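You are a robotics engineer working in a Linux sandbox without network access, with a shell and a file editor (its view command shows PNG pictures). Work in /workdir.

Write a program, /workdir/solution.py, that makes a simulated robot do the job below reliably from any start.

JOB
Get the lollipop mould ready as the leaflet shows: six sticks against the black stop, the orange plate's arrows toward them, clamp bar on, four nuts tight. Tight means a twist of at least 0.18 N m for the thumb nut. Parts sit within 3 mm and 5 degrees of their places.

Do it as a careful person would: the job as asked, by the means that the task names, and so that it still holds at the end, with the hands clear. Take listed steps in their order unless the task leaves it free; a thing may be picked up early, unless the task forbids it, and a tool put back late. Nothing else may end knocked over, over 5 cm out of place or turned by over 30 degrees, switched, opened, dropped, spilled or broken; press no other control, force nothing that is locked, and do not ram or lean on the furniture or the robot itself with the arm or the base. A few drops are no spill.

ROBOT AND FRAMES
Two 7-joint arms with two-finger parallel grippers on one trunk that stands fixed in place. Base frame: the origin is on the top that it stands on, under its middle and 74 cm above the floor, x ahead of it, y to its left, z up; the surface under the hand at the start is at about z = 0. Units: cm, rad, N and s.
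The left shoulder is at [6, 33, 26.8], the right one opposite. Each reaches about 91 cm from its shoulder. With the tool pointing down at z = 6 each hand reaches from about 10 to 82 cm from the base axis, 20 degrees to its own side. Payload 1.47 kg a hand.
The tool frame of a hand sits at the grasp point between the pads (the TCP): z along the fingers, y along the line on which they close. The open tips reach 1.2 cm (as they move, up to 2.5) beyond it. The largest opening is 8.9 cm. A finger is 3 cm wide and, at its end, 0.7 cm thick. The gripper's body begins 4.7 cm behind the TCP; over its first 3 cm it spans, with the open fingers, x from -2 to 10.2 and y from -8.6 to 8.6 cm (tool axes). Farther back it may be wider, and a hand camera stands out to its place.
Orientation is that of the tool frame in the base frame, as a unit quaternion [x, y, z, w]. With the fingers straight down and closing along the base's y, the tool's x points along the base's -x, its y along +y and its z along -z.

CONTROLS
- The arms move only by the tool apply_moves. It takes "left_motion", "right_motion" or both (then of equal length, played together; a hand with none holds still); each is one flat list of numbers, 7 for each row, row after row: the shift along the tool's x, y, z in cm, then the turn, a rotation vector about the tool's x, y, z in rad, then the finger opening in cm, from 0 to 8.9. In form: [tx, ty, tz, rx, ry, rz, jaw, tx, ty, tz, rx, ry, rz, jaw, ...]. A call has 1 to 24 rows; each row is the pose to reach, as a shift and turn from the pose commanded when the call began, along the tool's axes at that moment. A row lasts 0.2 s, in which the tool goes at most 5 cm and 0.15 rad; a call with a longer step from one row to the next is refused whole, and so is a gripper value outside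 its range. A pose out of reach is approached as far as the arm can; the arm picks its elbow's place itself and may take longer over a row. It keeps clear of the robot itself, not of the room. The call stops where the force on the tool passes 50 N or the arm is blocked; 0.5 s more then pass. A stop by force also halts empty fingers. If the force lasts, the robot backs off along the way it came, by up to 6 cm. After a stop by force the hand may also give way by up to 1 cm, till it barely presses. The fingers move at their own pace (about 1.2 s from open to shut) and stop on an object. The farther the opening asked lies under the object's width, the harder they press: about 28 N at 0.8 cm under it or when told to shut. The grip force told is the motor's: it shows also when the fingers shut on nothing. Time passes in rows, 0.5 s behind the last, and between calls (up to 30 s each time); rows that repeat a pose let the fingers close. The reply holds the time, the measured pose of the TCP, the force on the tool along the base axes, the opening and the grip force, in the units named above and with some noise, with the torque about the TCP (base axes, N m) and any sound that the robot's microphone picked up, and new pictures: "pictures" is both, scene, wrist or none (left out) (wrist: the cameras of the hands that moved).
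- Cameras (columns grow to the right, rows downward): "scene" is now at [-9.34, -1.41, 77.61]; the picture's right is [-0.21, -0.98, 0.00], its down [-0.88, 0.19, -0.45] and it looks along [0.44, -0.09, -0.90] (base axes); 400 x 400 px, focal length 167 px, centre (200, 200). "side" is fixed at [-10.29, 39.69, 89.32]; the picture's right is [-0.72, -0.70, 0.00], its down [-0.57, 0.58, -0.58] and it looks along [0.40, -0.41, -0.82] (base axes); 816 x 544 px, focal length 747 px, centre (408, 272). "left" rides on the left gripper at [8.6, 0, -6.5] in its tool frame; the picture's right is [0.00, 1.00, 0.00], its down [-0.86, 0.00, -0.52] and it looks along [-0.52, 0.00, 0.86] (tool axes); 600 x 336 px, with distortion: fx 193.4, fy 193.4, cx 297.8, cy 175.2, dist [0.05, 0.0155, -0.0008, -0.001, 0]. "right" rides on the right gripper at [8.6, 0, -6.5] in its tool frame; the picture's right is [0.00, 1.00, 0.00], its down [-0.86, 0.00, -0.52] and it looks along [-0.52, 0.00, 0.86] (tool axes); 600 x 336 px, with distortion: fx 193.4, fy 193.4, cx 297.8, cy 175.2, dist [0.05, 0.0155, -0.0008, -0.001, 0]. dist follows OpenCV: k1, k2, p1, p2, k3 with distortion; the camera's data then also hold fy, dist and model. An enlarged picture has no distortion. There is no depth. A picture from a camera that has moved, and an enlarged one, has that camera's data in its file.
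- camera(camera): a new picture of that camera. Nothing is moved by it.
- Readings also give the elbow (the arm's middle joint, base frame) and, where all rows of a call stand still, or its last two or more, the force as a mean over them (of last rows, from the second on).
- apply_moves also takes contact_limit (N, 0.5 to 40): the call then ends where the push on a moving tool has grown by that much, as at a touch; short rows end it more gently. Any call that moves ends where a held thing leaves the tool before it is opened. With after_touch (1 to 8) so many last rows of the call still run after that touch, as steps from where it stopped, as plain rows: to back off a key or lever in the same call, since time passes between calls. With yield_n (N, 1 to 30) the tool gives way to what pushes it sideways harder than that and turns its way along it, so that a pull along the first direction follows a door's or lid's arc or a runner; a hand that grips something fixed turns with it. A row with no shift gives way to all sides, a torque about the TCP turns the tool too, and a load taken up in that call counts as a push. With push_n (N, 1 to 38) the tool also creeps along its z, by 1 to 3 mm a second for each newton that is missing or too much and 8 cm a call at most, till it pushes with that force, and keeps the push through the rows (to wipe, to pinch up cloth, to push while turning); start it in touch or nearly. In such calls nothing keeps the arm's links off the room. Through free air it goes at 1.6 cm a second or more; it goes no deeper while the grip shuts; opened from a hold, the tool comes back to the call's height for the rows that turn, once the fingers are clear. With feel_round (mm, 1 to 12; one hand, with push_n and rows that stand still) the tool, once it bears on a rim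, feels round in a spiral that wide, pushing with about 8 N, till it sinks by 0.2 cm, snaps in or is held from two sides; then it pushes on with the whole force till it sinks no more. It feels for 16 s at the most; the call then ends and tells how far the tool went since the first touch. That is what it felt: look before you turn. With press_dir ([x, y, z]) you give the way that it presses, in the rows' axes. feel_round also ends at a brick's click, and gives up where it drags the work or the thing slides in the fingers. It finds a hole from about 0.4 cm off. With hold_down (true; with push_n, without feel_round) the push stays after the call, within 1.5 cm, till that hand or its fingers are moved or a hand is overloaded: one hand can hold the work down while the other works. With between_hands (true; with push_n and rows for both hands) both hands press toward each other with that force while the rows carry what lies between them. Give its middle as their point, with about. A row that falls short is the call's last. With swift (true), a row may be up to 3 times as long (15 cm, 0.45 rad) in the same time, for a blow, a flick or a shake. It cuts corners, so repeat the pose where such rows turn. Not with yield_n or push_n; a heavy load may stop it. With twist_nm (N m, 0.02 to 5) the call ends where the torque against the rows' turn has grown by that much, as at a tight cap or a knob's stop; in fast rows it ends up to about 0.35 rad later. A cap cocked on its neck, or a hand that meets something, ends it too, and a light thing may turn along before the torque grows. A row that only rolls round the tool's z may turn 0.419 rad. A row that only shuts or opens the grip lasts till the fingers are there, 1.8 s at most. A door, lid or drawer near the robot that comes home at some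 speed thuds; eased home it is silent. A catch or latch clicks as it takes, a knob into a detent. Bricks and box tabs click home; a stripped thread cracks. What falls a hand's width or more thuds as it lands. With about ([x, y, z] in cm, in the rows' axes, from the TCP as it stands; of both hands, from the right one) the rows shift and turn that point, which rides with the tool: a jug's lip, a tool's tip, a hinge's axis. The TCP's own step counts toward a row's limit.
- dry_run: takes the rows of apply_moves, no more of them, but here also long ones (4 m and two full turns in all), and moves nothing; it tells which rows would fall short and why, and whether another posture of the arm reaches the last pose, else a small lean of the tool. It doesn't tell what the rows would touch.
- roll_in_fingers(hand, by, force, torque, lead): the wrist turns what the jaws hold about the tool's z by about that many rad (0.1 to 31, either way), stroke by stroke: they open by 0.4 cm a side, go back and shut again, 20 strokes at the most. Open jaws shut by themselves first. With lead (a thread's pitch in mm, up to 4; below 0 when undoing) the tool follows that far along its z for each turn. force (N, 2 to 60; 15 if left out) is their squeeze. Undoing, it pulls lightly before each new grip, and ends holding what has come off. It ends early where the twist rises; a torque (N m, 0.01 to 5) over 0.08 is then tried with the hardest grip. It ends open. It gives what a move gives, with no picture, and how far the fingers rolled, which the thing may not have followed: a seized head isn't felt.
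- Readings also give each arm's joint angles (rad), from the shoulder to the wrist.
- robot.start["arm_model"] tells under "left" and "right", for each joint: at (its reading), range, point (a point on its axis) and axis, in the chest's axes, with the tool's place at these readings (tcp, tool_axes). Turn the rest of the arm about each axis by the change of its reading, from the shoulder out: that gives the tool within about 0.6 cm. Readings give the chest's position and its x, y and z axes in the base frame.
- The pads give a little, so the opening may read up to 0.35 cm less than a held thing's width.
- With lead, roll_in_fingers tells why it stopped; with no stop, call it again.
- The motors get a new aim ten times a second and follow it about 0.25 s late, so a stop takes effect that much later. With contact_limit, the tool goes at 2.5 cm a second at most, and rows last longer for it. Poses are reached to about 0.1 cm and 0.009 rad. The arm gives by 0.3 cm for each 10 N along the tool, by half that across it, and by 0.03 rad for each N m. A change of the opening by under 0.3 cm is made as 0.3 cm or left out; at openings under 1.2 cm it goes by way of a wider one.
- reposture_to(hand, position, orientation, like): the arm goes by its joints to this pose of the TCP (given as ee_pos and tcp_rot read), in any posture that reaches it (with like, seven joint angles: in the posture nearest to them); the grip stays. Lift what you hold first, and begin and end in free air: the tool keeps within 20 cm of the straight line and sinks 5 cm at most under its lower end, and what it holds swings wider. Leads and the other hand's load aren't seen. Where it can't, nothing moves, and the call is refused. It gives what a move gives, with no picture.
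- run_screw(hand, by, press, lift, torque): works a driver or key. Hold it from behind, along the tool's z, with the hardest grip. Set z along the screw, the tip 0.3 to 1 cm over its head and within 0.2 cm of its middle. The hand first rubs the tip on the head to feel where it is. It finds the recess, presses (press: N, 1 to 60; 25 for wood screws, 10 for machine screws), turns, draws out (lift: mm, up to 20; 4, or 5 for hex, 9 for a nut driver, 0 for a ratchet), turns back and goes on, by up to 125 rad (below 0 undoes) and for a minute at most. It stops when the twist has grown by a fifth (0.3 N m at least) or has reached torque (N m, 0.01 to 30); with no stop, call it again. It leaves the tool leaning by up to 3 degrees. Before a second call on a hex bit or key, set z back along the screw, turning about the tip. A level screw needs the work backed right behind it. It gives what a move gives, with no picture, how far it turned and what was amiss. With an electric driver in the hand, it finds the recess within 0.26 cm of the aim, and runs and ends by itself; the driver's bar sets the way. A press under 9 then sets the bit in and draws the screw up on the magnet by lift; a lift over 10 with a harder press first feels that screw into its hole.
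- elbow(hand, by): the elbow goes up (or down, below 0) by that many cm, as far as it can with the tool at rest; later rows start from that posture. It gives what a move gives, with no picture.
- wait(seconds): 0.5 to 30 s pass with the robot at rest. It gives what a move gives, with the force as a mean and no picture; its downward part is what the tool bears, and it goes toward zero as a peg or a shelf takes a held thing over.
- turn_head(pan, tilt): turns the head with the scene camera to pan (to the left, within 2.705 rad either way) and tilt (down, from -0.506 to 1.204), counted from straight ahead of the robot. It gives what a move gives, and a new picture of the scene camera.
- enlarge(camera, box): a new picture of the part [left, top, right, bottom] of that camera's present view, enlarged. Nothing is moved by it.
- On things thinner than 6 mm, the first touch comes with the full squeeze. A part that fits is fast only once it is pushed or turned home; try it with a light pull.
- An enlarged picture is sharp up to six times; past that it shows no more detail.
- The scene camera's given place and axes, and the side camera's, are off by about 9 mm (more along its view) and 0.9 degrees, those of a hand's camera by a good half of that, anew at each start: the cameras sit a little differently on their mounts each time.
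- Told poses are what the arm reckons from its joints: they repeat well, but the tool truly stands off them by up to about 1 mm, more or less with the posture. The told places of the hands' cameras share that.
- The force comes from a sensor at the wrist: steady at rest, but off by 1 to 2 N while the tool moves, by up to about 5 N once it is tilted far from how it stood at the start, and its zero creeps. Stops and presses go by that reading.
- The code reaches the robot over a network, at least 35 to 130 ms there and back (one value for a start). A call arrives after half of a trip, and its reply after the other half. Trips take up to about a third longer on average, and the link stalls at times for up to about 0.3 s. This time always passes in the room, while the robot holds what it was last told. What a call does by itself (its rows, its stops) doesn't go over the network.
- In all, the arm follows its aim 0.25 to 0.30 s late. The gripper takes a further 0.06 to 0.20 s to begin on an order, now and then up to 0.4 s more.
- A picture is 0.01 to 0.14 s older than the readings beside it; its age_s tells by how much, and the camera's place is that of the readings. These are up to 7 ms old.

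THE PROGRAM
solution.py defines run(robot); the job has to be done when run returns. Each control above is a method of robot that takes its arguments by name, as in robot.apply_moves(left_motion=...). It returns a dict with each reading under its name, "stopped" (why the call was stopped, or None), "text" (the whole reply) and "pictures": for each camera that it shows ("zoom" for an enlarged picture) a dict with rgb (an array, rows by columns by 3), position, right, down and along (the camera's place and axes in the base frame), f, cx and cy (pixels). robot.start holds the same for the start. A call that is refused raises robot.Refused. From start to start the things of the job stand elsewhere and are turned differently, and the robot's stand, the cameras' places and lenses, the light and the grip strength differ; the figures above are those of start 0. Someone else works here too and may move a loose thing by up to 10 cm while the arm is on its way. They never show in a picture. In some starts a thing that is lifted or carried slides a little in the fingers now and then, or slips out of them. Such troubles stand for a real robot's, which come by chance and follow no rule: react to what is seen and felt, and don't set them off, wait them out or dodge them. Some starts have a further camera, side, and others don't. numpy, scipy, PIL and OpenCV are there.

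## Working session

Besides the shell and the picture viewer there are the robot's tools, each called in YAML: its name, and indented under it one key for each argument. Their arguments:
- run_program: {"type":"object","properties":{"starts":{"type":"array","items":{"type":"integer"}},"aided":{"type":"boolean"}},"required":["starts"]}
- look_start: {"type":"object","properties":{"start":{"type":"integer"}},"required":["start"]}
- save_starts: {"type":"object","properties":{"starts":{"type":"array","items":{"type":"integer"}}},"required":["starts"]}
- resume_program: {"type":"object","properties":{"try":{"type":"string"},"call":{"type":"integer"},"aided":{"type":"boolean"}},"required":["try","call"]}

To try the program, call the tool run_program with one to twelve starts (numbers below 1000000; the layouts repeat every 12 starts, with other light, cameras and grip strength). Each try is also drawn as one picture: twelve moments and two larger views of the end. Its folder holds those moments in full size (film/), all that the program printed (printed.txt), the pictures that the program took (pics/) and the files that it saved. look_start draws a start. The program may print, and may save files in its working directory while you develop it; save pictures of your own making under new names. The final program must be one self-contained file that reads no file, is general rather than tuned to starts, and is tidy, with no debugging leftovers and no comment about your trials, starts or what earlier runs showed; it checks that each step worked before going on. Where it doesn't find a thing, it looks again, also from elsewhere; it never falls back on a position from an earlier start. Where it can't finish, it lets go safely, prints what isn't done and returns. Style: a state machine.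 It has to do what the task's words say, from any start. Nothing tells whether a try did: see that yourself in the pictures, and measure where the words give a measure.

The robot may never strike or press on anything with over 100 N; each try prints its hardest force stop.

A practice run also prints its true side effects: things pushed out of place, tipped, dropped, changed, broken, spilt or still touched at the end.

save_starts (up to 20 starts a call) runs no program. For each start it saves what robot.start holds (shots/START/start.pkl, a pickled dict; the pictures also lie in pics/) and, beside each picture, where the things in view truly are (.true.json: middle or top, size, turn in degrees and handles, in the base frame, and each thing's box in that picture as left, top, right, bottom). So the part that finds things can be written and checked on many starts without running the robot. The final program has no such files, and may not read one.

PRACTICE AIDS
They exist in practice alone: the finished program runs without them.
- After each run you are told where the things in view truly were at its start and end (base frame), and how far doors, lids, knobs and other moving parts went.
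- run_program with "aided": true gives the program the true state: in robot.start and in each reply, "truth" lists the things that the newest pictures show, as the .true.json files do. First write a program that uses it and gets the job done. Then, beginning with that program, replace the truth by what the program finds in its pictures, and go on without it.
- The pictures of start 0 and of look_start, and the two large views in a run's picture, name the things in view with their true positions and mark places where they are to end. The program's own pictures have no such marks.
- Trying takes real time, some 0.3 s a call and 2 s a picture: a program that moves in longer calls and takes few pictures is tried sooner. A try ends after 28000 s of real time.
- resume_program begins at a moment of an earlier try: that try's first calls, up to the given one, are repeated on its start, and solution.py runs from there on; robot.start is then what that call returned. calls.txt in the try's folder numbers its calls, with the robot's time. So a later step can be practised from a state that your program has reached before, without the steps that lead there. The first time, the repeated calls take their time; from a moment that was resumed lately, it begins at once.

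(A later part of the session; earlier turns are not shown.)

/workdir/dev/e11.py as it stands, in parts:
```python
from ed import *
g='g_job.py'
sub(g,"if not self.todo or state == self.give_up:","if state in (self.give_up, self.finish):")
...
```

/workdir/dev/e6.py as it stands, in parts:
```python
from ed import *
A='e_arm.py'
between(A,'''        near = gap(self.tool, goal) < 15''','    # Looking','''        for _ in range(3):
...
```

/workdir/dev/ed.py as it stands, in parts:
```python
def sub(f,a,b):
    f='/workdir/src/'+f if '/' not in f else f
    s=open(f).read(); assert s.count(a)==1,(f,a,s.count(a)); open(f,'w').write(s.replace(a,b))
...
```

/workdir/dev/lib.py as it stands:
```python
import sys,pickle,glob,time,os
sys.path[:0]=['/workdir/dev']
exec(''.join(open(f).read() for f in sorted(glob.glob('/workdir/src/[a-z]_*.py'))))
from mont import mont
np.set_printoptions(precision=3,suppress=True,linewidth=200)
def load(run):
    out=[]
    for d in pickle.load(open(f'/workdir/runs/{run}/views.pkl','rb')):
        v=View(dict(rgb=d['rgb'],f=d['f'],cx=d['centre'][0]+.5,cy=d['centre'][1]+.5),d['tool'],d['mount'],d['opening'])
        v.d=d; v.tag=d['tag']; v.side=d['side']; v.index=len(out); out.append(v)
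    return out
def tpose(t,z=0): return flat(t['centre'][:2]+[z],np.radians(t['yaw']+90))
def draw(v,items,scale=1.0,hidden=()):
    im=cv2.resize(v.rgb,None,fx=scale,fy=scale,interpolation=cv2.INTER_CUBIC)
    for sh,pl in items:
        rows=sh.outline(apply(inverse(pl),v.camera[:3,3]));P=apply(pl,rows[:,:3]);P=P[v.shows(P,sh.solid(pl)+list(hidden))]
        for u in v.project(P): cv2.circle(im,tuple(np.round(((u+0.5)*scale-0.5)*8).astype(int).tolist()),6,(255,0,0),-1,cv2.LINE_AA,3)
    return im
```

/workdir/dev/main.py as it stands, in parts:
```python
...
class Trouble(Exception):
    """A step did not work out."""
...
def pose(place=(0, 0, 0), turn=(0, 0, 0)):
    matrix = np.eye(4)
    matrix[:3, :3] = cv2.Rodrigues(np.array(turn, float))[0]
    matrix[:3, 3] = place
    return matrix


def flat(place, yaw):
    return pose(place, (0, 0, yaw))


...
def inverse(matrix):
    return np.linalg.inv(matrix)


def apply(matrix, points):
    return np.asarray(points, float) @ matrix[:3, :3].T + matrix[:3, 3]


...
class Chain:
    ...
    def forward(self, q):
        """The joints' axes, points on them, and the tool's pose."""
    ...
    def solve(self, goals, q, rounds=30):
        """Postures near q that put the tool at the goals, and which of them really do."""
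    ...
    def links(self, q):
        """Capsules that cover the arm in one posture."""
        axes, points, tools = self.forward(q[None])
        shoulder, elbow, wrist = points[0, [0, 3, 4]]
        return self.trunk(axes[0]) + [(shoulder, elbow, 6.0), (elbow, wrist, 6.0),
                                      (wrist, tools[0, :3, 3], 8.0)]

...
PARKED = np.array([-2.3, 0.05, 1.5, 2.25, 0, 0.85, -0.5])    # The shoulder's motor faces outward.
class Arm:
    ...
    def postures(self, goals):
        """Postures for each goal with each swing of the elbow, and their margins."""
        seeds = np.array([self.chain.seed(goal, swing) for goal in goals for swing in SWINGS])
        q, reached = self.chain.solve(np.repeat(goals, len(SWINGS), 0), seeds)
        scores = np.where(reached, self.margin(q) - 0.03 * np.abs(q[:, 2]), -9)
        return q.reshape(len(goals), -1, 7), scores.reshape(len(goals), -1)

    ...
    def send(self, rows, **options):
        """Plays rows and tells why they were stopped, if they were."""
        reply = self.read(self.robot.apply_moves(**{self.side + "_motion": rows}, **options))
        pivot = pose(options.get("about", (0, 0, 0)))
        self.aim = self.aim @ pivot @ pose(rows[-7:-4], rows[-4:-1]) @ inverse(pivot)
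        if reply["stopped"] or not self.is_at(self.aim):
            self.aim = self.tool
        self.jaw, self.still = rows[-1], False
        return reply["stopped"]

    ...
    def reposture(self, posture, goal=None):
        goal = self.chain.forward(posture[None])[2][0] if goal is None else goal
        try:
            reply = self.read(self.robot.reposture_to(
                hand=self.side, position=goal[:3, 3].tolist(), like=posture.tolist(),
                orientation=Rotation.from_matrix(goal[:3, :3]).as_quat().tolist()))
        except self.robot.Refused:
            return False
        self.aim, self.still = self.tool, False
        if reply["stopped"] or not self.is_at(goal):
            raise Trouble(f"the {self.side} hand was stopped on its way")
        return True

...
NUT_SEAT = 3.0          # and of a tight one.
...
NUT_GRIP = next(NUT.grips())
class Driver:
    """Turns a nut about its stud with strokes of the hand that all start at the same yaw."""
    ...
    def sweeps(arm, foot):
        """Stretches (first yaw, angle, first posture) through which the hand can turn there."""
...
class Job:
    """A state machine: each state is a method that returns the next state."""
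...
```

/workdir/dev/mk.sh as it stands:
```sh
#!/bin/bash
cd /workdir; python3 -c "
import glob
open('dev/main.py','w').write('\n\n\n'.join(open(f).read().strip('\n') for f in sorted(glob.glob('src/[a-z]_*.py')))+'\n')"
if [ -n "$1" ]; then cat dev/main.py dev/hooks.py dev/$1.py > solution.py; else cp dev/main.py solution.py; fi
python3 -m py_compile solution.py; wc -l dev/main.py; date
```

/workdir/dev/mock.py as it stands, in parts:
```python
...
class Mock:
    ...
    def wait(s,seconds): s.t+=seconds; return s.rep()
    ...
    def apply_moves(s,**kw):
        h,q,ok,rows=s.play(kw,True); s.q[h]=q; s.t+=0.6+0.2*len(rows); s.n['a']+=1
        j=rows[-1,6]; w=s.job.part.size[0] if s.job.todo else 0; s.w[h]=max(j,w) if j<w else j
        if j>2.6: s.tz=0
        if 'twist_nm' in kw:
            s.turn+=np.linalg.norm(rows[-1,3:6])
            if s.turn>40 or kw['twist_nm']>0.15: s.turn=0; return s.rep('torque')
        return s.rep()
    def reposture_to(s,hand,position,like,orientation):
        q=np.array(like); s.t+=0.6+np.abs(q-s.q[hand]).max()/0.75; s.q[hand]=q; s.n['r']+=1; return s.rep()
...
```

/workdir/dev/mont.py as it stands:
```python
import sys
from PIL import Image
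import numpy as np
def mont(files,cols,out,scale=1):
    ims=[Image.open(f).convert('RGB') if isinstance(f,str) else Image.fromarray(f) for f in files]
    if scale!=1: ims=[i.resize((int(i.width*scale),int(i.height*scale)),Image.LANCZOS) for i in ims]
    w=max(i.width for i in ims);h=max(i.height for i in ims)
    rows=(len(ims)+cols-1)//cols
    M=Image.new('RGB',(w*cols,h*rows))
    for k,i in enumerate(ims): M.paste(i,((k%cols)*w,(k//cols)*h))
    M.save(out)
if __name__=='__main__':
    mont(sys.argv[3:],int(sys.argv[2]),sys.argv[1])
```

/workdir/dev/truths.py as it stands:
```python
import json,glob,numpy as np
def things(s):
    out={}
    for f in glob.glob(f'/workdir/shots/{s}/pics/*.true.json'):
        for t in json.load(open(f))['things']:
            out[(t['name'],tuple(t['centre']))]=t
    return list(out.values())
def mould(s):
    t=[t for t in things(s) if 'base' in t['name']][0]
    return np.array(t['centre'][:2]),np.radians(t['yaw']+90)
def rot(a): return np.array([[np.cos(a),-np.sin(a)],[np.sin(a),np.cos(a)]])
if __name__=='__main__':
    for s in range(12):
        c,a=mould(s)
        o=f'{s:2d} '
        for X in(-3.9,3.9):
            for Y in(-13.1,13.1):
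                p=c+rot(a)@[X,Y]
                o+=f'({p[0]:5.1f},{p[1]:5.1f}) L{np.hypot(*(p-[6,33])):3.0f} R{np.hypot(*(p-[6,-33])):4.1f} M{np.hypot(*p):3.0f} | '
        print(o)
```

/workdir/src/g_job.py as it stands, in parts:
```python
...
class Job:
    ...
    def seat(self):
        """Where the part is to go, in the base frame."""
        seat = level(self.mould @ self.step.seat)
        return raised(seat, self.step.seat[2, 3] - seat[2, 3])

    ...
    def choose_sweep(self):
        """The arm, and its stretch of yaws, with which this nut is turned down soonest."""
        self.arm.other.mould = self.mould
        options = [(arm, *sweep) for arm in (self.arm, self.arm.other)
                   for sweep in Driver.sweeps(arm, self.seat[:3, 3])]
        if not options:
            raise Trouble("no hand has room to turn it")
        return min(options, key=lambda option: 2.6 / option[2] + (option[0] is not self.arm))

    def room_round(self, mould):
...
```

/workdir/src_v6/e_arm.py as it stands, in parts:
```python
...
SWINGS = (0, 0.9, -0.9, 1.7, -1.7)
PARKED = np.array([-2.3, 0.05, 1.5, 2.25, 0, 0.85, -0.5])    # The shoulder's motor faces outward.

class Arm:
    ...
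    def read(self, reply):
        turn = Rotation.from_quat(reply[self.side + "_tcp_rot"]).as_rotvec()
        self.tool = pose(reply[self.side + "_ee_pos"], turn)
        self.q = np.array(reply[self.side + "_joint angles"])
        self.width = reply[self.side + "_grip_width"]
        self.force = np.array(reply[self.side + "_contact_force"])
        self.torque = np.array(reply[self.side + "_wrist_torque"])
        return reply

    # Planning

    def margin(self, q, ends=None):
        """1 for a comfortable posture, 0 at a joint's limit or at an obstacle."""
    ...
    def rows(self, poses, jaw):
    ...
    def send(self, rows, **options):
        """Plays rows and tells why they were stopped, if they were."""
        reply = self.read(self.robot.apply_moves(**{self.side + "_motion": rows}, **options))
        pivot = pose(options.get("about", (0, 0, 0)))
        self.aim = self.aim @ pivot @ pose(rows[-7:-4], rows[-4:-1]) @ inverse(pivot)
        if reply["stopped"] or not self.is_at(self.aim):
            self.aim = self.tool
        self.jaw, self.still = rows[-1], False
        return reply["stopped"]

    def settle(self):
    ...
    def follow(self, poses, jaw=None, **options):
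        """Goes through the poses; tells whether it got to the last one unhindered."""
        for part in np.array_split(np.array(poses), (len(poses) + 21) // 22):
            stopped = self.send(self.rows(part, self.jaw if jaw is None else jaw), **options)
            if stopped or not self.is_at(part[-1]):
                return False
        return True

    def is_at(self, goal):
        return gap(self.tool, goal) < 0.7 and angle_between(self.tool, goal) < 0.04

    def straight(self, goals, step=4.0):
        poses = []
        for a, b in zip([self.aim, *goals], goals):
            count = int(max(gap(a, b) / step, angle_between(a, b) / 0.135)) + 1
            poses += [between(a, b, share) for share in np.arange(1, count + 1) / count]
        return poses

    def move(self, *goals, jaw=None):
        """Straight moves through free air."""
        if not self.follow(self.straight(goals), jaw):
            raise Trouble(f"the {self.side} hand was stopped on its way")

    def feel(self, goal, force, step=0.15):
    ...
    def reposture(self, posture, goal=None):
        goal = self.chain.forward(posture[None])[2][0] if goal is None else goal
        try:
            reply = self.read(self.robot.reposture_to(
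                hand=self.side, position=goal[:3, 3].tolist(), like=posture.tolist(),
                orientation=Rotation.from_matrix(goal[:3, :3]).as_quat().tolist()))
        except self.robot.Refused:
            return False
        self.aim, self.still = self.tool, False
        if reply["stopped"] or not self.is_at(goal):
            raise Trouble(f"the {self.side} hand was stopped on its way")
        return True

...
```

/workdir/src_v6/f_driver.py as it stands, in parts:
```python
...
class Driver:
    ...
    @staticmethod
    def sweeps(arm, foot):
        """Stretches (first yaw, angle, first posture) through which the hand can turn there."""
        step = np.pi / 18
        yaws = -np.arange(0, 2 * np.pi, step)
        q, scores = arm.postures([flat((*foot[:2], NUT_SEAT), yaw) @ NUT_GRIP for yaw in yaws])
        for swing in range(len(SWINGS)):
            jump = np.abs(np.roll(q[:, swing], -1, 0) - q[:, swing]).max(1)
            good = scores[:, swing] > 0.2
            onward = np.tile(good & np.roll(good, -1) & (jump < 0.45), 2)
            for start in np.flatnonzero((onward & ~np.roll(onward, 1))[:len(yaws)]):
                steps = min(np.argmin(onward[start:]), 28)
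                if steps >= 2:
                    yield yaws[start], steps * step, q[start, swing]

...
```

View /workdir/runs/032_start118/film.png

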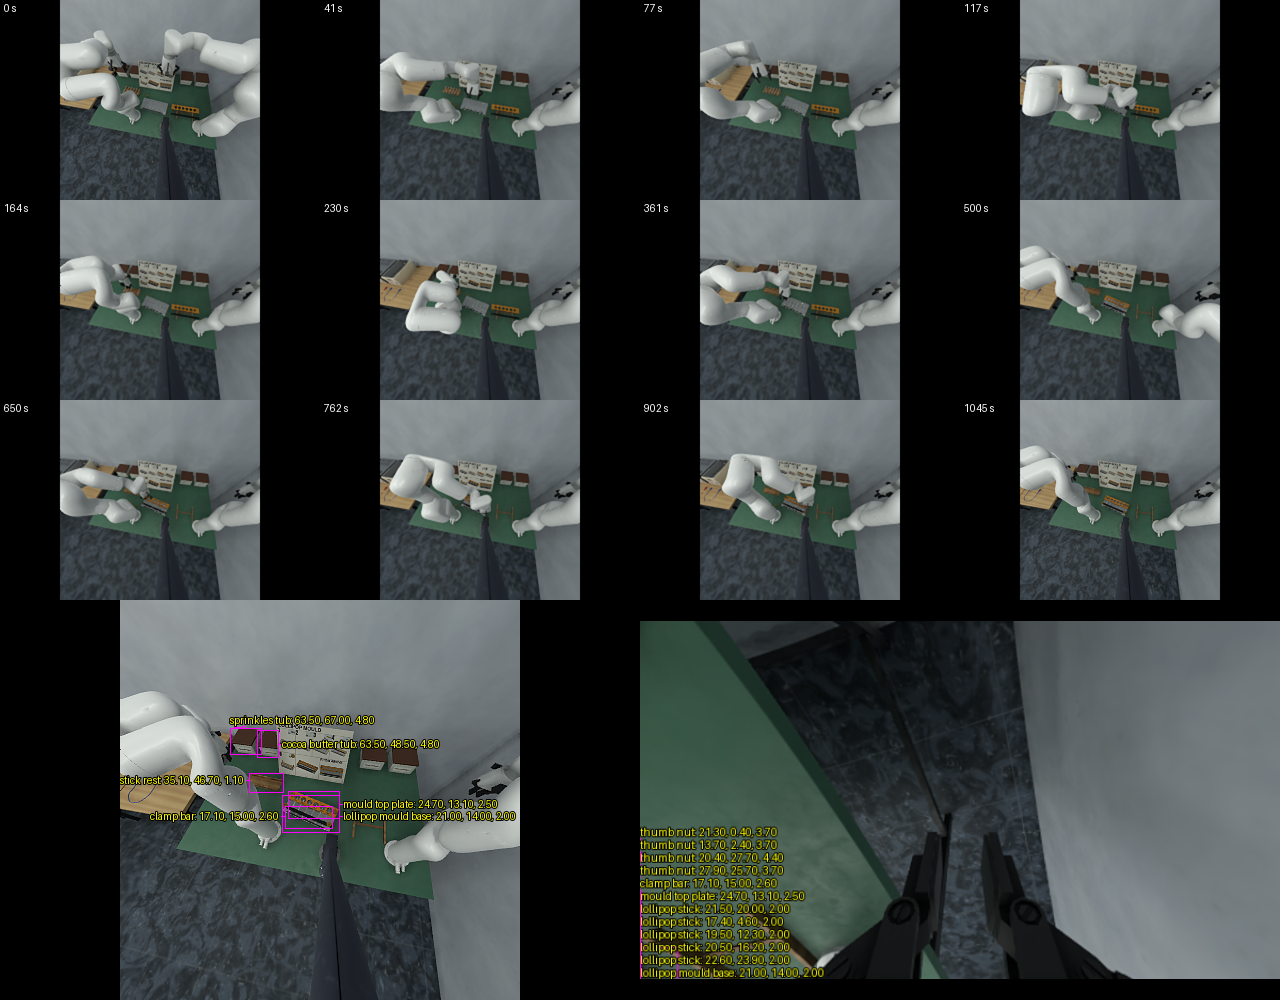

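```bash
cd /workdir; cp solution.py solution_v032.py; awk '$2>300 && $2<520' runs/032_start118/calls.txt | tr '\n' ';' | sed 's/ s / /g; s/apply_moves/a/g; s/reposture_to/REP/g; s/enlarge/e/g; s/dry_run/d/g; s/wait/w/g' | cut -c1-2500; cat > solution.py <<'EOF'
def run(robot):
    r = robot.wait(seconds=0.5)
    for k in r:
        if 'joint' in k or 'ee_pos' in k or 'elbow' in k: print(k, r[k])
EOF
grep -h -B1 -A3 'q\[-2\.[0-9],0\.[01]' runs/031_start94/trace.txt | grep repos | cut -c1-200
```

```text
240 307.0 REP;241 308.1 w;242 308.1 e;243 308.2 d;244 309.2 a;245 310.3 w;246 310.4 e;247 317.2 REP;248 320.9 REP;249 321.9 w;250 322.0 e;251 322.1 d;252 323.1 a;253 324.2 w;254 324.3 e;255 328.2 a;256 330.6 REP;257 330.6 d;258 331.7 w;259 331.7 e;260 332.8 a;261 333.8 w;262 334.0 e;263 335.6 a;264 339.2 a;265 340.6 a;266 342.1 a;267 343.7 a;268 343.8 d;269 347.0 a;270 350.0 a;271 351.1 w;272 351.2 e;273 351.4 e;274 352.8 a;275 355.2 a;276 356.1 a;277 358.0 a;278 359.6 a;279 360.7 a;280 361.8 w;281 361.8 e;282 362.9 a;283 363.9 w;284 364.0 e;285 368.5 REP;286 371.9 REP;287 373.9 REP;288 375.0 w;289 375.0 e;290 375.5 d;291 378.1 a;292 379.1 w;293 379.2 e;294 379.6 d;295 381.3 a;296 382.3 w;297 382.4 e;298 382.8 d;299 385.0 a;300 386.0 w;301 386.1 e;302 391.9 REP;303 392.9 w;304 393.0 e;305 393.1 d;306 394.1 a;307 395.2 w;308 395.2 e;309 397.5 a;310 404.2 REP;311 404.3 d;312 405.4 w;313 405.4 e;314 406.6 a;315 407.6 w;316 407.7 e;317 409.1 a;318 412.9 a;319 414.1 a;320 415.6 a;321 416.4 a;322 417.4 w;323 417.5 e;324 417.7 d;325 420.0 a;326 421.1 w;327 421.2 e;328 421.3 e;329 422.7 a;330 426.4 a;331 427.6 a;332 428.6 a;333 429.6 w;334 429.7 e;335 430.7 a;336 431.8 w;337 431.9 e;338 432.1 e;339 433.6 a;340 437.6 REP;341 441.6 REP;342 442.7 w;343 442.7 e;344 442.8 d;345 443.9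 a;346 444.9 w;347 445.0 e;348 448.1 REP;349 449.1 w;350 449.2 e;351 449.3 d;352 450.3 a;353 451.4 w;354 451.4 e;355 454.5 a;356 460.5 REP;357 460.6 d;358 461.6 w;359 461.7 e;360 462.7 a;361 463.8 w;362 463.9 e;363 465.2 a;364 468.8 a;365 470.2 a;366 472.0 a;367 472.8 a;368 473.9 w;369 473.9 e;370 474.8 a;371 477.0 REP;372 479.4 REP;373 480.2 a;374 481.2 w;375 481.3 e;376 481.4 e;377 482.6 a;378 484.7 a;379 488.3 a;380 490.4 a;381 491.4 a;382 492.5 w;383 492.5 e;384 493.6 a;385 494.6 w;386 494.7 e;387 494.9 e;388 497.2 REP;389 500.0 REP;390 502.4 REP;391 504.2 a;392 507.3 REP;393 509.2 REP;394 510.3 w;395 510.3 e;396 510.4 d;397 512.2 a;398 513.3 w;399 513.4 e;400 516.4 REP;401 517.5 w;402 517.6 e;403 517.7 d;404 518.9 a;
1 4.3 repos L0 [37.95,65.12,16.15] y-162.8 l0.06 w8.88 g0.0 F[0.2,0.0,0.1] T[0.01,0.02,0.0] q[-2.1,0.0,1.3,2.3,0.1,0.9,-0.5] 
2 6.3 repos R0 [38.6,-32.13,24.78] y-98.3 l-0.00 w8.88 g0.1 F[0.1,0.1,0.1] T[-0.01,0.01,0.0] q[0.0,-0.5,-0.0,2.5,-0.0,1.2,-1.4] 
3 9.7 repos R0 [38.01,-65.17,16.11] y162.7 l0.06 w8.88 g0.1 F[0.0,0.0,-0.1] T[-0.01,0.0,-0.01] q[-2.1,0.0,1.2,2.3,0.1,0.8,-0.5] 
4 12.9 repos L0 [38.56,34.91,24.78] y99.5 l-0.00 w8.88 g0.1 F[0.1,-0.1,-0.1] T[0.02,0.02,0.0] q[-0.0,-0.5,-0.0,2.4,-0.0,1.2,-1.5] 
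5 14.8 repos L0 [29.98,13.93,27.03] y17.0 l0.40 w8.88 g0.0 F[-0.8,0.9,-0.1] T[-0.12,-0.1,0.05] q[0.7,-0.4,-0.2,2.3,0.2,1.5,-2.4] 
240 312.3 repos L0 [37.93,65.14,16.19] y-162.9 l0.06 w1.41 g0.1 F[-0.1,-0.6,0.3] T[0.1,0.01,0.0] q[-2.1,0.0,1.3,2.2,0.1,0.9,-0.5] 
241 315.6 repos R0 [38.38,-29.53,24.76] y-102.1 l-0.00 w8.88 g0.1 F[0.2,-0.1,-0.2] T[0.01,0.04,0.0] q[0.1,-0.5,-0.0,2.4,-0.0,1.2,-1.2] 
242 318.4 repos R0 [21.38,14.33,16.63] y-14.0 l0.30 w8.88 g0.1 F[0.2,0.2,-0.5] T[-0.03,0.06,0.02] q[1.2,0.2,-0.1,2.0,0.4,1.0,-2.0] 
345 452.2 repos R0 [28.94,-56.21,24.8] y163.6 l-0.01 w2.37 g0.0 F[-0.1,0.0,0.0] T[0.01,0.02,-0.01] q[-0.8,-0.5,-0.0,2.4,-0.0,1.2,-0.5] 
346 454.7 repos R0 [38.04,-65.14,16.13] y162.8 l0.05 w2.37 g0.1 F[0.1,0.1,0.0] T[-0.03,0.01,0.0] q[-2.1,0.0,1.3,2.2,0.0,0.9,-0.5] 
348 459.9 repos L0 [38.58,34.95,24.81] y99.8 l0.00 w8.88 g0.0 F[0.1,-0.5,0.1] T[0.08,0.02,0.0] q[-0.0,-0.5,-0.0,2.4,-0.0,1.2,-1.5] 
349 461.7 repos L0 [29.94,14.0,27.0] y17.1 l0.40 w8.88 g0.0 F[-0.8,0.3,-0.3] T[-0.04,-0.11,0.03] q[0.6,-0.4,-0.2,2.3,0.2,1.5,-2.4] 
706 1040.7 repos L0 [38.03,65.17,16.14] y-162.8 l0.06 w8.88 g0.0 F[0.4,-1.1,0.4] T[0.16,0.04,0.0] q[-2.2,0.0,1.4,2.2,0.0,0.8,-0.5] 
708 1044.1 repos R0 [29.08,-56.09,24.8] y165.2 l-0.01 w3.76 g0.0 F[1.0,0.2,-0.1] T[-0.04,0.16,-0.02] q[-0.8,-0.5,-0.0,2.4,-0.0,1.2,-0.5] 
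709 1047.4 repos R0 [23.59,-5.54,24.78] y139.4 l0.00 w3.76 g0.0 F[0.9,0.0,-0.2] T[-0.01,0.14,-0.01] q[1.0,-0.5,-0.0,2.4,-0.0,1.2,1.7] 
710 1049.4 repos R0 [31.4,25.32,11.95] y179.9 l0.50 w3.76 g0.2 F[0.2,0.2,0.4] T[0.0,0.03,-0.04] q[1.2,0.6,0.1,1.6,-0.7,0.9,1.7] 
721 1068.5 repos R0 [29.02,-56.16,24.81] y163.4 l-0.01 w3.76 g0.0 F[1.0,0.2,-0.1] T[-0.04,0.14,-0.01] q[-0.8,-0.5,-0.0,2.4,-0.0,1.2,-0.5] 
722 1071.0 repos R0 [38.01,-65.07,16.17] y162.8 l0.05 w3.76 g0.0 F[0.8,-0.1,-0.1] T[0.0,0.11,-0.01] q[-2.1,0.0,1.3,2.2,0.1,0.9,-0.5] 
723 1074.3 repos L0 [38.66,31.56,24.8] y85.7 l-0.00 w8.88 g0.1 F[0.5,-1.0,0.4] T[0.14,0.06,-0.01] q[0.0,-0.5,0.0,2.4,0.0,1.2,-1.6] 
724 1076.3 repos L0 [21.64,14.26,20.56] y-14.1 l0.40 w8.88 g0.1 F[-0.4,0.0,0.2] T[-0.01,-0.09,-0.01] q[0.8,-0.5,-0.1,2.5,0.1,1.4,-2.7] 
866 1316.6 repos L0 [38.01,65.21,16.13] y-162.9 l0.06 w3.44 g0.1 F[0.4,-1.2,0.0] T[0.18,0.05,0.0] q[-2.1,0.0,1.3,2.3,0.1,0.8,-0.5] 
867 1319.9 repos R0 [38.41,-29.46,24.78] y-136.8 l-0.00 w3.76 g0.1 F[0.8,0.1,-0.2] T[-0.02,0.13,0.0] q[0.1,-0.5,-0.0,2.5,0.0,1.2,-0.6] 
868 1322.2 repos R0 [20.08,28.51,11.99] y-60.1 l0.00 w3.76 g0.0 F[0.9,0.1,-0.1] T[-0.02,0.13,-0.01] q[1.3,0.6,0.0,1.4,-0.0,1.0,-0.7] 
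971 1478.3 repos R0 [38.41,-29.56,24.88] y-179.2 l-0.01 w3.47 g0.1 F[0.6,0.0,0.0] T[-0.02,0.08,0.0] q[0.1,-0.5,0.0,2.5,0.0,1.2,0.1] 
972 1481.8 repos R0 [38.03,-65.13,16.15] y162.8 l0.06 w3.47 g0.1 F[0.8,0.3,-0.4] T[-0.04,0.11,-0.01] q[-2.1,0.0,1.3,2.3,0.1,0.8,-0.5] 
```

resume_program:
  try: "032_start118"
  call: 241

```text
start 118: the program ran to its end; ended at 309 s after 1 calls; force stops 0; side effects: none; picture: runs/034_start118/film.png
truly, at the start (base frame, cm): lollipop mould base middle [20.1, 14.8, 2.0], turned -96.0 degrees; lollipop stick middle [35.8, 55.6, 1.9], turned -94.0 degrees; lollipop stick middle [35.5, 52.1, 1.9], turned -94.0 degrees; lollipop stick middle [35.3, 48.5, 1.9], turned -94.0 degrees; lollipop stick middle [35.0, 44.9, 1.9], turned -94.0 degrees; lollipop stick middle [34.7, 41.3, 1.9], turned -94.0 degrees; lollipop stick middle [34.5, 37.7, 1.9], turned -94.0 degrees; mould top plate middle [22.1, -18.9, 1.9], turned -91.0 degrees; clamp bar middle [14.1, -18.9, 1.8], turned -91.0 degrees; thumb nut middle [19.0, 48.4, 0.8], turned -72.0 degrees; thumb nut middle [16.7, 35.5, 0.8], turned -68.0 degrees; thumb nut middle [18.9, 42.1, 0.8], turned -109.0 degrees; thumb nut middle [31.7, 25.3, 0.8], turned -88.0 degrees; stick rest middle [35.1, 46.6, 1.1], turned -94.0 degrees; mould leaflet middle [52.8, 18.1, 13.3], turned -92.0 degrees; cocoa butter tub middle [63.5, 48.5, 4.8], turned -90.0 degrees
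truly, at the end (base frame, cm): lollipop mould base middle [21.1, 13.9, 2.0], turned -105.0 degrees; lollipop stick middle [35.8, 55.7, 1.9], turned -94.0 degrees; lollipop stick middle [20.6, 16.1, 2.0], turned 75.0 degrees; lollipop stick middle [19.6, 12.2, 2.0], turned -105.0 degrees; lollipop stick middle [18.6, 8.4, 2.0], turned 75.0 degrees; lollipop stick middle [17.5, 4.5, 2.0], turned -105.0 degrees; lollipop stick middle [21.6, 20.0, 2.0], turned 75.0 degrees; mould top plate middle [22.1, -18.9, 1.9], turned -91.0 degrees; clamp bar middle [14.1, -18.9, 1.8], turned -91.0 degrees; thumb nut middle [19.0, 48.4, 0.8], turned -72.0 degrees; thumb nut middle [16.7, 35.5, 0.8], turned -68.0 degrees; thumb nut middle [18.9, 42.1, 0.8], turned -109.0 degrees; thumb nut middle [32.3, 25.1, 0.8], turned -90.0 degrees; plate rest middle [18.1, -18.9, 0.7], turned -91.0 degrees; mould leaflet middle [52.8, 18.1, 13.3], turned -92.0 degrees; milk powder tub middle [63.5, -37.0, 4.8], turned -90.0 degrees
left_ee_pos [30.04, -3.97, 27.0]
left_joint angles [1.925, 0.326, -1.009, 1.655, 0.086, 1.663, 2.621]
left_elbow [6.01, 20.21, 53.69]
right_ee_pos [38.02, -65.15, 16.13]
right_joint angles [-2.15, 0.03, 1.347, 2.246, 0.03, 0.855, -0.522]
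right_elbow [9.19, -37.5, 56.07]
```

```bash
cd /workdir/dev; cat > z3.py <<'EOF'
from lib import *
st=pickle.load(open(f'/workdir/shots/118/start.pkl','rb'))
class R: start=st
J=Job(R)
M=flat((21.0,14.0,0),np.radians(-15))
for a in (J.left,J.right): a.mould=M; a.resting=a.chain.links(PARKED)
foot=apply(M,(-3.9,13.1,3.6))
goal=J.left.chain.forward(PARKED[None])[2]
for d in (-0.6,-0.3,0,0.1,0.2,0.3,0.4,0.5,0.7,1.0):
    q=J.left.chain.solve(goal,(PARKED+np.array([d,0,-d,0,0,0,0]))[None])[0][0]
    J.left.resting=J.left.chain.links(q)
    yaws=-np.arange(0,2*np.pi,np.pi/18)
    sc=J.right.postures([flat((*foot[:2],NUT_SEAT),y)@NUT_GRIP for y in yaws])[1]
    print(q.round(2),[round(float(x[1]),2) for x in Driver.sweeps(J.right,foot)],sc[::3,0].round(1))
    print('    ',[(np.ravel(a).round(0).tolist(),np.ravel(b).round(0).tolist()) for a,b,r in J.left.resting[1:3]])
EOF
python3 z3.py
```

```text
[-2.75 -0.01  1.94  2.25  0.08  0.85 -0.56] [0.87, 3.84, 0.87, 3.84, 0.52, 0.52, 3.84] [ 1.   1.   1.  -0.6 -1.1  0.7  1.   1.   1.   1.   1.   1. ]
     [([6.0, 33.0, 27.0], [9.0, 40.0, 27.0]), ([6.0, 33.0, 27.0], [10.0, 37.0, 56.0])]
[-2.58 -0.02  1.77  2.25  0.09  0.85 -0.57] [0.87, 3.84, 0.87, 3.84, 0.52, 0.52, 3.84] [ 1.   1.   1.  -0.6 -1.1  0.7  1.   1.   1.   1.   1.   1. ]
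     [([6.0, 33.0, 27.0], [10.0, 40.0, 27.0]), ([6.0, 33.0, 27.0], [10.0, 36.0, 56.0])]
[-2.3   0.05  1.5   2.25  0.    0.85 -0.5 ] [0.87, 3.84, 0.87, 3.84, 0.52, 0.52, 3.84] [ 0.9  1.   1.  -0.6 -1.1  0.7  1.   1.   1.   0.9  0.7  0.7]
     [([6.0, 33.0, 27.0], [12.0, 38.0, 27.0]), ([6.0, 33.0, 27.0], [9.0, 38.0, 56.0])]
[-2.22  0.02  1.41  2.25  0.04  0.85 -0.53] [0.87, 3.84, 0.87, 3.84, 0.52, 0.52, 3.84] [ 0.6  0.8  0.9 -0.6 -1.1  0.7  0.9  0.9  0.9  0.7  0.5  0.4]
     [([6.0, 33.0, 27.0], [12.0, 38.0, 27.0]), ([6.0, 33.0, 27.0], [9.0, 37.0, 56.0])]
[-2.12  0.01  1.31  2.25  0.05  0.85 -0.54] [0.87, 2.27, 0.87, 2.09, 0.52, 0.52, 2.09] [ 0.2  0.5  0.5 -0.6 -1.1  0.5  0.5  0.5  0.5  0.3  0.1  0. ]
     [([6.0, 33.0, 27.0], [13.0, 37.0, 27.0]), ([6.0, 33.0, 27.0], [9.0, 37.0, 56.0])]
[-2.01  0.01  1.21  2.25  0.05  0.85 -0.54] [] [-0.2  0.1  0.1 -0.6 -1.1  0.1  0.1  0.1  0.1 -0.1 -0.3 -0.3]
     [([6.0, 33.0, 27.0], [13.0, 36.0, 27.0]), ([6.0, 33.0, 27.0], [10.0, 37.0, 56.0])]
[-1.91  0.01  1.11  2.25  0.06  0.85 -0.54] [] [-0.5 -0.3 -0.3 -0.6 -1.1 -0.3 -0.3 -0.3 -0.3 -0.4 -0.6 -0.7]
     [([6.0, 33.0, 27.0], [14.0, 36.0, 27.0]), ([6.0, 33.0, 27.0], [10.0, 37.0, 56.0])]
[-1.81  0.01  1.    2.25  0.06  0.85 -0.54] [] [-0.8 -0.6 -0.6 -0.6 -1.1 -0.6 -0.6 -0.6 -0.6 -0.8 -1.  -1. ]
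     [([6.0, 33.0, 27.0], [14.0, 35.0, 27.0]), ([6.0, 33.0, 27.0], [10.0, 37.0, 56.0])]
[-1.61  0.01  0.8   2.25  0.06  0.85 -0.55] [] [-1.3 -1.2 -1.2 -1.2 -1.2 -1.2 -1.2 -1.2 -1.2 -1.4 -1.5 -1.5]
     [([6.0, 33.0, 27.0], [14.0, 33.0, 27.0]), ([6.0, 33.0, 27.0], [10.0, 37.0, 56.0])]
[-1.31  0.    0.5   2.25  0.06  0.85 -0.55] [] [-1.7 -1.7 -1.7 -1.7 -1.7 -1.7 -1.7 -1.7 -1.7 -1.9 -2.  -1.9]
     [([6.0, 33.0, 27.0], [14.0, 31.0, 27.0]), ([6.0, 33.0, 27.0], [10.0, 37.0, 56.0])]
```

```bash
cd /workdir; cat > solution.py <<'EOF'
import numpy as np
def run(robot):
    r = robot.wait(seconds=0.5)
    for k in r:
        if 'joint' in k or 'ee_pos' in k or 'tcp' in k: print(k, r[k])
    for d in (0, 0.2, 0.4, 0.6, 0.2, 0.4):
        like = [-2.3 - d, 0.05, 1.5 + d, 2.25, 0, 0.85, -0.5]
        try:
            a = robot.reposture_to(hand='left', position=r['left_ee_pos'], orientation=r['left_tcp_rot'], like=like)
            print(d, a['left_joint angles'], a['time'])
        except robot.Refused as e: print(d, e)
EOF
grep -B3 'TROUBLE.*cannot get down' runs/031_start94/trace.txt | cut -c1-330
```

```text
576 827.8 apply L1 [23.85,36.07,26.92] y28.6 l0.40 w3.84 g0.1 F[-0.6,0.2,-0.4] T[-0.03,-0.09,0.02] q[0.4,-0.8,-0.5,2.5,-0.1,1.7,-2.6] 
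577 831.7 repos L0 [17.33,35.21,12.01] y165.1 l-0.50 w3.84 g0.0 F[-1.1,0.1,-0.2] T[0.01,-0.15,-0.02] q[0.6,-0.9,-0.6,2.9,-0.4,1.5,0.2] 
578 831.7 dry_r left hand would fall short: row 2, 3, 4, 5, 6, 7, 8, 9 (row 2: the arm would meet the robot's body; short by 0.5 cm and 0.0 rad; another posture of the arm reaches the last pose)
   # TROUBLE approach the left hand cannot get down to it
--
681 1010.0 apply L1 [18.08,0.07,11.97] y-125.6 l-0.00 w3.76 g0.0 F[0.2,-0.7,0.1] T[0.11,0.02,-0.01] q[0.2,-0.4,1.0,2.6,0.5,0.8,1.8] 
682 1013.0 repos L0 [17.13,35.72,12.0] y-134.8 l-0.50 w3.76 g0.0 F[-0.3,0.3,-0.1] T[-0.05,-0.05,0.02] q[-1.1,-0.9,0.6,3.0,0.4,1.5,-0.1] 
683 1013.0 dry_r left hand would fall short: row 2, 3, 4, 5, 6, 7, 8, 9 (row 2: the arm would meet the robot's body; short by 0.5 cm and 0.0 rad; another posture of the arm reaches the last pose)
   # TROUBLE approach the left hand cannot get down to it
```

resume_program:
  try: "032_start118"
  call: 285

```text
start 118: the program ran to its end; ended at 376 s after 7 calls; force stops 0; side effects: none; picture: runs/035_start118/film.png
truly, at the start (base frame, cm): lollipop mould base middle [20.1, 14.8, 2.0], turned -96.0 degrees; lollipop stick middle [35.8, 55.6, 1.9], turned -94.0 degrees; lollipop stick middle [35.5, 52.1, 1.9], turned -94.0 degrees; lollipop stick middle [35.3, 48.5, 1.9], turned -94.0 degrees; lollipop stick middle [35.0, 44.9, 1.9], turned -94.0 degrees; lollipop stick middle [34.7, 41.3, 1.9], turned -94.0 degrees; lollipop stick middle [34.5, 37.7, 1.9], turned -94.0 degrees; mould top plate middle [22.1, -18.9, 1.9], turned -91.0 degrees; clamp bar middle [14.1, -18.9, 1.8], turned -91.0 degrees; thumb nut middle [19.0, 48.4, 0.8], turned -72.0 degrees; thumb nut middle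 [16.7, 35.5, 0.8], turned -68.0 degrees; thumb nut middle [18.9, 42.1, 0.8], turned -109.0 degrees; thumb nut middle [31.7, 25.3, 0.8], turned -88.0 degrees; stick rest middle [35.1, 46.6, 1.1], turned -94.0 degrees; mould leaflet middle [52.8, 18.1, 13.3], turned -92.0 degrees; cocoa butter tub middle [63.5, 48.5, 4.8], turned -90.0 degrees
truly, at the end (base frame, cm): lollipop mould base middle [21.1, 13.9, 2.0], turned -105.0 degrees; lollipop stick middle [22.6, 23.9, 2.0], turned 75.0 degrees; lollipop stick middle [20.6, 16.1, 2.0], turned 75.0 degrees; lollipop stick middle [19.6, 12.2, 2.0], turned -105.0 degrees; lollipop stick middle [18.6, 8.4, 2.0], turned 75.0 degrees; lollipop stick middle [17.5, 4.5, 2.0], turned -105.0 degrees; lollipop stick middle [21.6, 20.0, 2.0], turned 75.0 degrees; mould top plate middle [22.1, -18.9, 1.9], turned -91.0 degrees; clamp bar middle [14.1, -18.9, 1.8], turned -91.0 degrees; thumb nut middle [19.0, 48.4, 0.8], turned -72.0 degrees; thumb nut middle [16.7, 35.5, 0.8], turned -68.0 degrees; thumb nut middle [18.9, 42.1, 0.8], turned -109.0 degrees; thumb nut middle [32.3, 25.1, 0.8], turned -90.0 degrees; stick rest middle [35.1, 46.7, 1.1], turned -94.0 degrees; sprinkles tub middle [63.5, 67.0, 4.8], turned -90.0 degrees; cocoa butter tub middle [63.5, 48.5, 4.8], turned -90.0 degrees
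left_ee_pos [37.97, 65.13, 16.09]
left_tcp_rot [0.988, 0.15, 0.031, 0.009]
left_joint angles [-2.039, 0.009, 1.232, 2.251, 0.056, 0.85, -0.543]
right_ee_pos [38.03, -65.14, 16.11]
right_tcp_rot [0.988, -0.149, 0.029, -0.01]
right_joint angles [-2.149, 0.028, 1.346, 2.246, 0.03, 0.855, -0.522]
0 [-2.039, 0.009, 1.232, 2.251, 0.056, 0.85, -0.543] 370.6
0.2 [-2.419, -0.065, 1.602, 2.253, 0.152, 0.853, -0.614] 371.8
0.4 [-2.477, -0.019, 1.667, 2.255, 0.091, 0.846, -0.569] 372.8
0.6 [-2.564, -0.012, 1.754, 2.255, 0.082, 0.846, -0.562] 373.8
0.2 [-2.45, -0.038, 1.637, 2.253, 0.119, 0.85, -0.588] 374.8
0.4 [-2.48, -0.019, 1.669, 2.255, 0.091, 0.846, -0.569] 375.7
```

```bash
cd /workdir/dev; cat > e12.py <<'EOF'
from ed import *
e,f,g='e_arm.py','f_driver.py','g_job.py'
sub(e,"PARKED = np.array([-2.3, 0.05, 1.5, 2.25, 0, 0.85, -0.5])","PARKED = np.array([-2.7, 0.05, 1.9, 2.25, 0, 0.85, -0.5])")
sub(e,'''        self.torque = np.array(reply[self.side + "_wrist_torque"])
        return reply
''','''        self.torque = np.array(reply[self.side + "_wrist_torque"])
        self.stopped = reply.get("stopped")

    def hindered(self):
        return Trouble(f"the {self.side} hand did not arrive: {self.stopped or 'it fell short'}")
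''')
sub(e,'''        reply = self.read(self.robot.apply_moves(**{self.side + "_motion": rows}, **options))
        pivot = pose(options.get("about", (0, 0, 0)))
        self.aim = self.aim @ pivot @ pose(rows[-7:-4], rows[-4:-1]) @ inverse(pivot)
        if reply["stopped"] or not self.is_at(self.aim):
            self.aim = self.tool
        self.jaw, self.still = rows[-1], False
        return reply["stopped"]
''','''        self.read(self.robot.apply_moves(**{self.side + "_motion": rows}, **options))
        self.aim = self.aim @ pose(rows[-7:-4], rows[-4:-1])
        if self.stopped or not self.is_at(self.aim):
            self.aim = self.tool
        self.jaw, self.still = rows[-1], False
        return self.stopped
''')
sub(e,'''        if not self.follow(self.straight(goals), jaw):
            raise Trouble(f"the {self.side} hand was stopped on its way")''','''        if not self.follow(self.straight(goals), jaw):
            raise self.hindered()''')
sub(e,'''                    raise Trouble(f"the {self.side} hand was stopped on its way")
                return True''','''                    raise self.hindered()
                return True''')
sub(e,'''            reply = self.read(self.robot.reposture_to(''','''            self.read(self.robot.reposture_to(''')
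sub(e,'''        if reply["stopped"] or not self.is_at(goal):
            raise Trouble(f"the {self.side} hand was stopped on its way")''','''        if self.stopped or not self.is_at(goal):
            raise self.hindered()''')
sub(f,'''    def sweeps(arm, foot):
        """Stretches (first yaw, angle, first posture) through which the hand can turn there."""''','''    def sweeps(arm, foot, margin):
        """Stretches (first yaw, angle, first posture) through which the hand can turn there."""''')
sub(f,"good = scores[:, swing] > 0.2","good = scores[:, swing] > margin")
sub(g,'''        options = [(arm, *sweep) for arm in (self.arm, self.arm.other)
                   for sweep in Driver.sweeps(arm, self.seat[:3, 3])]
        if not options:
            raise Trouble("no hand has room to turn it")
        return min(options, key=lambda option: 2.6 / option[2] + (option[0] is not self.arm))
''','''        for margin in (0.2, 0, -0.4):       # The robot's own guard has the last word.
            options = [(arm, *sweep) for arm in (self.arm, self.arm.other)
                       for sweep in Driver.sweeps(arm, self.seat[:3, 3], margin)]
            if options:
                return min(options, key=lambda way: 2.6 / way[2] + (way[0] is not self.arm))
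        raise Trouble("no hand has room to turn it")
''')
EOF
grep -n 'about' ../src/*.py | grep -v '"""\|#'; python3 e12.py; grep -n 'self.read(\|\.read(' ../src/*.py; ./mk.sh; awk 'length>100' ../solution.py; cat stress.py | head -50
```

```text
../src/c_vision.py:183:    The spread is the doubt in x, y, z and in the turns about them, in the shape's own axes.
../src/e_arm.py:123:        pivot = pose(options.get("about", (0, 0, 0)))
../src/g_job.py:494:        round_about = np.vstack([circle((0, 0, 0), radius, 16)[:, :3] for radius in (1, 3, 5)])
../src/g_job.py:496:        costs = 0.004 * distances + taken_up(self.views, places[:, None] + round_about).sum(1) / 6
../src/e_arm.py:17:        self.read(robot.start)
../src/e_arm.py:125:        self.read(self.robot.apply_moves(**{self.side + "_motion": rows}, **options))
../src/e_arm.py:135:            self.read(self.robot.wait(seconds=0.5))
../src/e_arm.py:236:            self.read(self.robot.reposture_to(
1864 dev/main.py
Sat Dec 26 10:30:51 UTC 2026
import sys,copy,io,contextlib
src=open('mock.py').read().replace("for n in map(int,sys.argv[1:]): go(n)","")
exec(src)
_things=things
SIZE={'mould base':(13.2,29),'lollipop stick':(10,.5),'top plate':(5.6,29),'clamp bar':(1.8,29),'thumb nut':(2.5,2.5)}
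def kind(t): return next((k for k in SIZE if k in t['name']),None)
def pts(t):
    w,l=SIZE[kind(t)]; return apply(tpose(t),[(a,b,0) for a in np.linspace(-w/2,w/2,5) for b in np.linspace(-l/2,l/2,15)])[:,:2]
def free(t,T):
    P=pts(t)
    if min(np.linalg.norm(P-c,axis=1).min()-r for c,r in(((6,33),7.2),((6,-33),7.2),((0,0),5.5)))<0 or P[:,0].min()<3 or P[:,0].max()>50: return False
    return all(np.linalg.norm(P[:,None]-pts(o)[None],axis=2).min()>2 for o in T if o is not t and not(kind(o)==kind(t)=='lollipop stick'))
def shuffled(seed):
    g=np.random.default_rng(seed)
    while True:
        T=[t for t in copy.deepcopy(_things(seed%12)) if kind(t)]
        U=[]
        for t in T:
            if not any(kind(u)==kind(t) and np.linalg.norm(np.subtract(u['centre'],t['centre']))<1 for u in U): U.append(t)
        T=U; d=g.uniform((-2,-4,0),(3,10 if seed%12!=10 else 2,0))
        for t in T: t['centre']=(t['centre']+d).tolist()
        if all(free(t,[]) for t in T): break
    moved=[]
    for k in g.permutation(len(T))[:5]:
        t=T[k]; old=t['centre'],t['yaw']
        for _ in range(30):
            a=g.uniform(0,7); r=g.uniform(3,10); t['centre']=(np.array(old[0])+(r*np.cos(a),r*np.sin(a),0)).tolist(); t['yaw']=old[1]+g.uniform(-20,20)
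            if free(t,T): moved.append((kind(t).split()[-1],np.round(t['centre'][:2]).tolist(),round(t['yaw']))); break
        else: t['centre'],t['yaw']=old
    return T,moved
if __name__=='__main__':
  for seed in range(int(sys.argv[1]),int(sys.argv[2])):
    T,moved=shuffled(seed); things=lambda n:T
    out=io.StringIO()
    with contextlib.redirect_stdout(out): go(seed%12)
    L=out.getvalue().splitlines()
    if len(L)>2 or len(sys.argv)>3:
        m=[t for t in T if 'base' in t['name']][0]
        print('SEED',seed,np.round(m['centre'][:2],1),round(m['yaw']),moved); print('   '+'\n   '.join(dict.fromkeys(L)),flush=True)
```

```bash
cd /workdir/dev; (python3 mock.py 0 1 2 3 4 5 > /tmp/m1.txt 2>&1 &) ; python3 mock.py 6 7 8 9 10 11 > /tmp/m2.txt 2>&1; sleep 15; cat /tmp/m1.txt /tmp/m2.txt | cut -c1-200
```

```text
The mould is ready.
0 sim 796 cpu 10 {'r': 37, 'a': 391, 'short': 0} sL sL sL sL sL sL oR cR0.5 nL [L4.9] nL [L3.0] nL [L4.9] nL-0.3 [L4.9]
The mould is ready.
1 sim 764 cpu 11 {'r': 36, 'a': 372, 'short': 2} sL sL sL sL sL sL oR cR0.5 nL [L4.9] nL [L4.9] nL-0.3 [L4.9] nL-0.5 [L4.9]
The mould is ready.
2 sim 780 cpu 9 {'r': 38, 'a': 387, 'short': 0} sL sL sL sL sL sL oR cR0.5 nL [L4.9] nL-0.3 [L3.3] nL-0.3 [L4.9] nL-0.3 [L4.9]
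The mould is ready.
3 sim 813 cpu 9 {'r': 36, 'a': 411, 'short': 0} room -4.2->0.9 [3.  2.5] 0.24 sL sL sL sL sL sL oR cR nL [L4.9] nL [L3.3] nL-0.3 [L4.9] nL-0.3 [L3.8]
The mould is ready.
4 sim 804 cpu 10 {'r': 37, 'a': 395, 'short': 4} room -2.9->1.7 [2. 1.] 0.24 sL sL sL sL sL sL oR cR nL [L4.9] nL [L3.8] nL [L4.9] nL-0.3 [L4.9]
The mould is ready.
5 sim 784 cpu 9 {'r': 36, 'a': 399, 'short': 2} sL sL sL sL sL sL oR cR0.5 nL [L4.9] nL [L3.1] nL-0.3 [L4.9] nL-0.3 [L3.8]
The mould is ready.
6 sim 768 cpu 10 {'r': 35, 'a': 374, 'short': 2} sL sL sL sL sL sL oR cR0.5 nL [L4.9] nL [L4.9] nL-0.3 [L4.9] nL-0.5 [L4.9]
The mould is ready.
7 sim 768 cpu 9 {'r': 37, 'a': 374, 'short': 2} sL sL sL sL sL sL oR cR nL [L4.9] nL [L4.9] nL-0.3 [L4.9] nL-0.3 [L4.9]
The mould is ready.
8 sim 774 cpu 9 {'r': 35, 'a': 374, 'short': 2} sL sL sL sL sL sL oR cR nL [L4.9] nL-0.3 [L4.9] nL-0.3 [L4.9] nL-0.5 [L4.9]
The mould is ready.
9 sim 766 cpu 9 {'r': 38, 'a': 373, 'short': 2} sL sL sL sL sL sL oR cR nL [L4.9] nL [L4.9] nL-0.3 [L4.9] nL-0.3 [L4.9]
The mould is ready.
10 sim 853 cpu 15 {'r': 39, 'a': 408, 'short': 2} room -1.4->1.6 [ 1.5 -0.5] -0.12 sL sL sL sL sL0.3 sL0.3 oR0.3 cR0.5 nL-0.3 [L4.9] nL-0.3 [L4.9] nL-0.5 [L4.9] nL0.3 nL-0.3 [R3.8]
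The mould is ready.
11 sim 762 cpu 9 {'r': 35, 'a': 373, 'short': 0} sL sL sL sL sL sL oR cR nL [L4.9] nL [L4.9] nL [L4.9] nL-0.5 [L4.9]
```

```bash
cd /workdir; dev/mk.sh t_dev
```

```text
1864 dev/main.py
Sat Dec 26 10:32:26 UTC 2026
```

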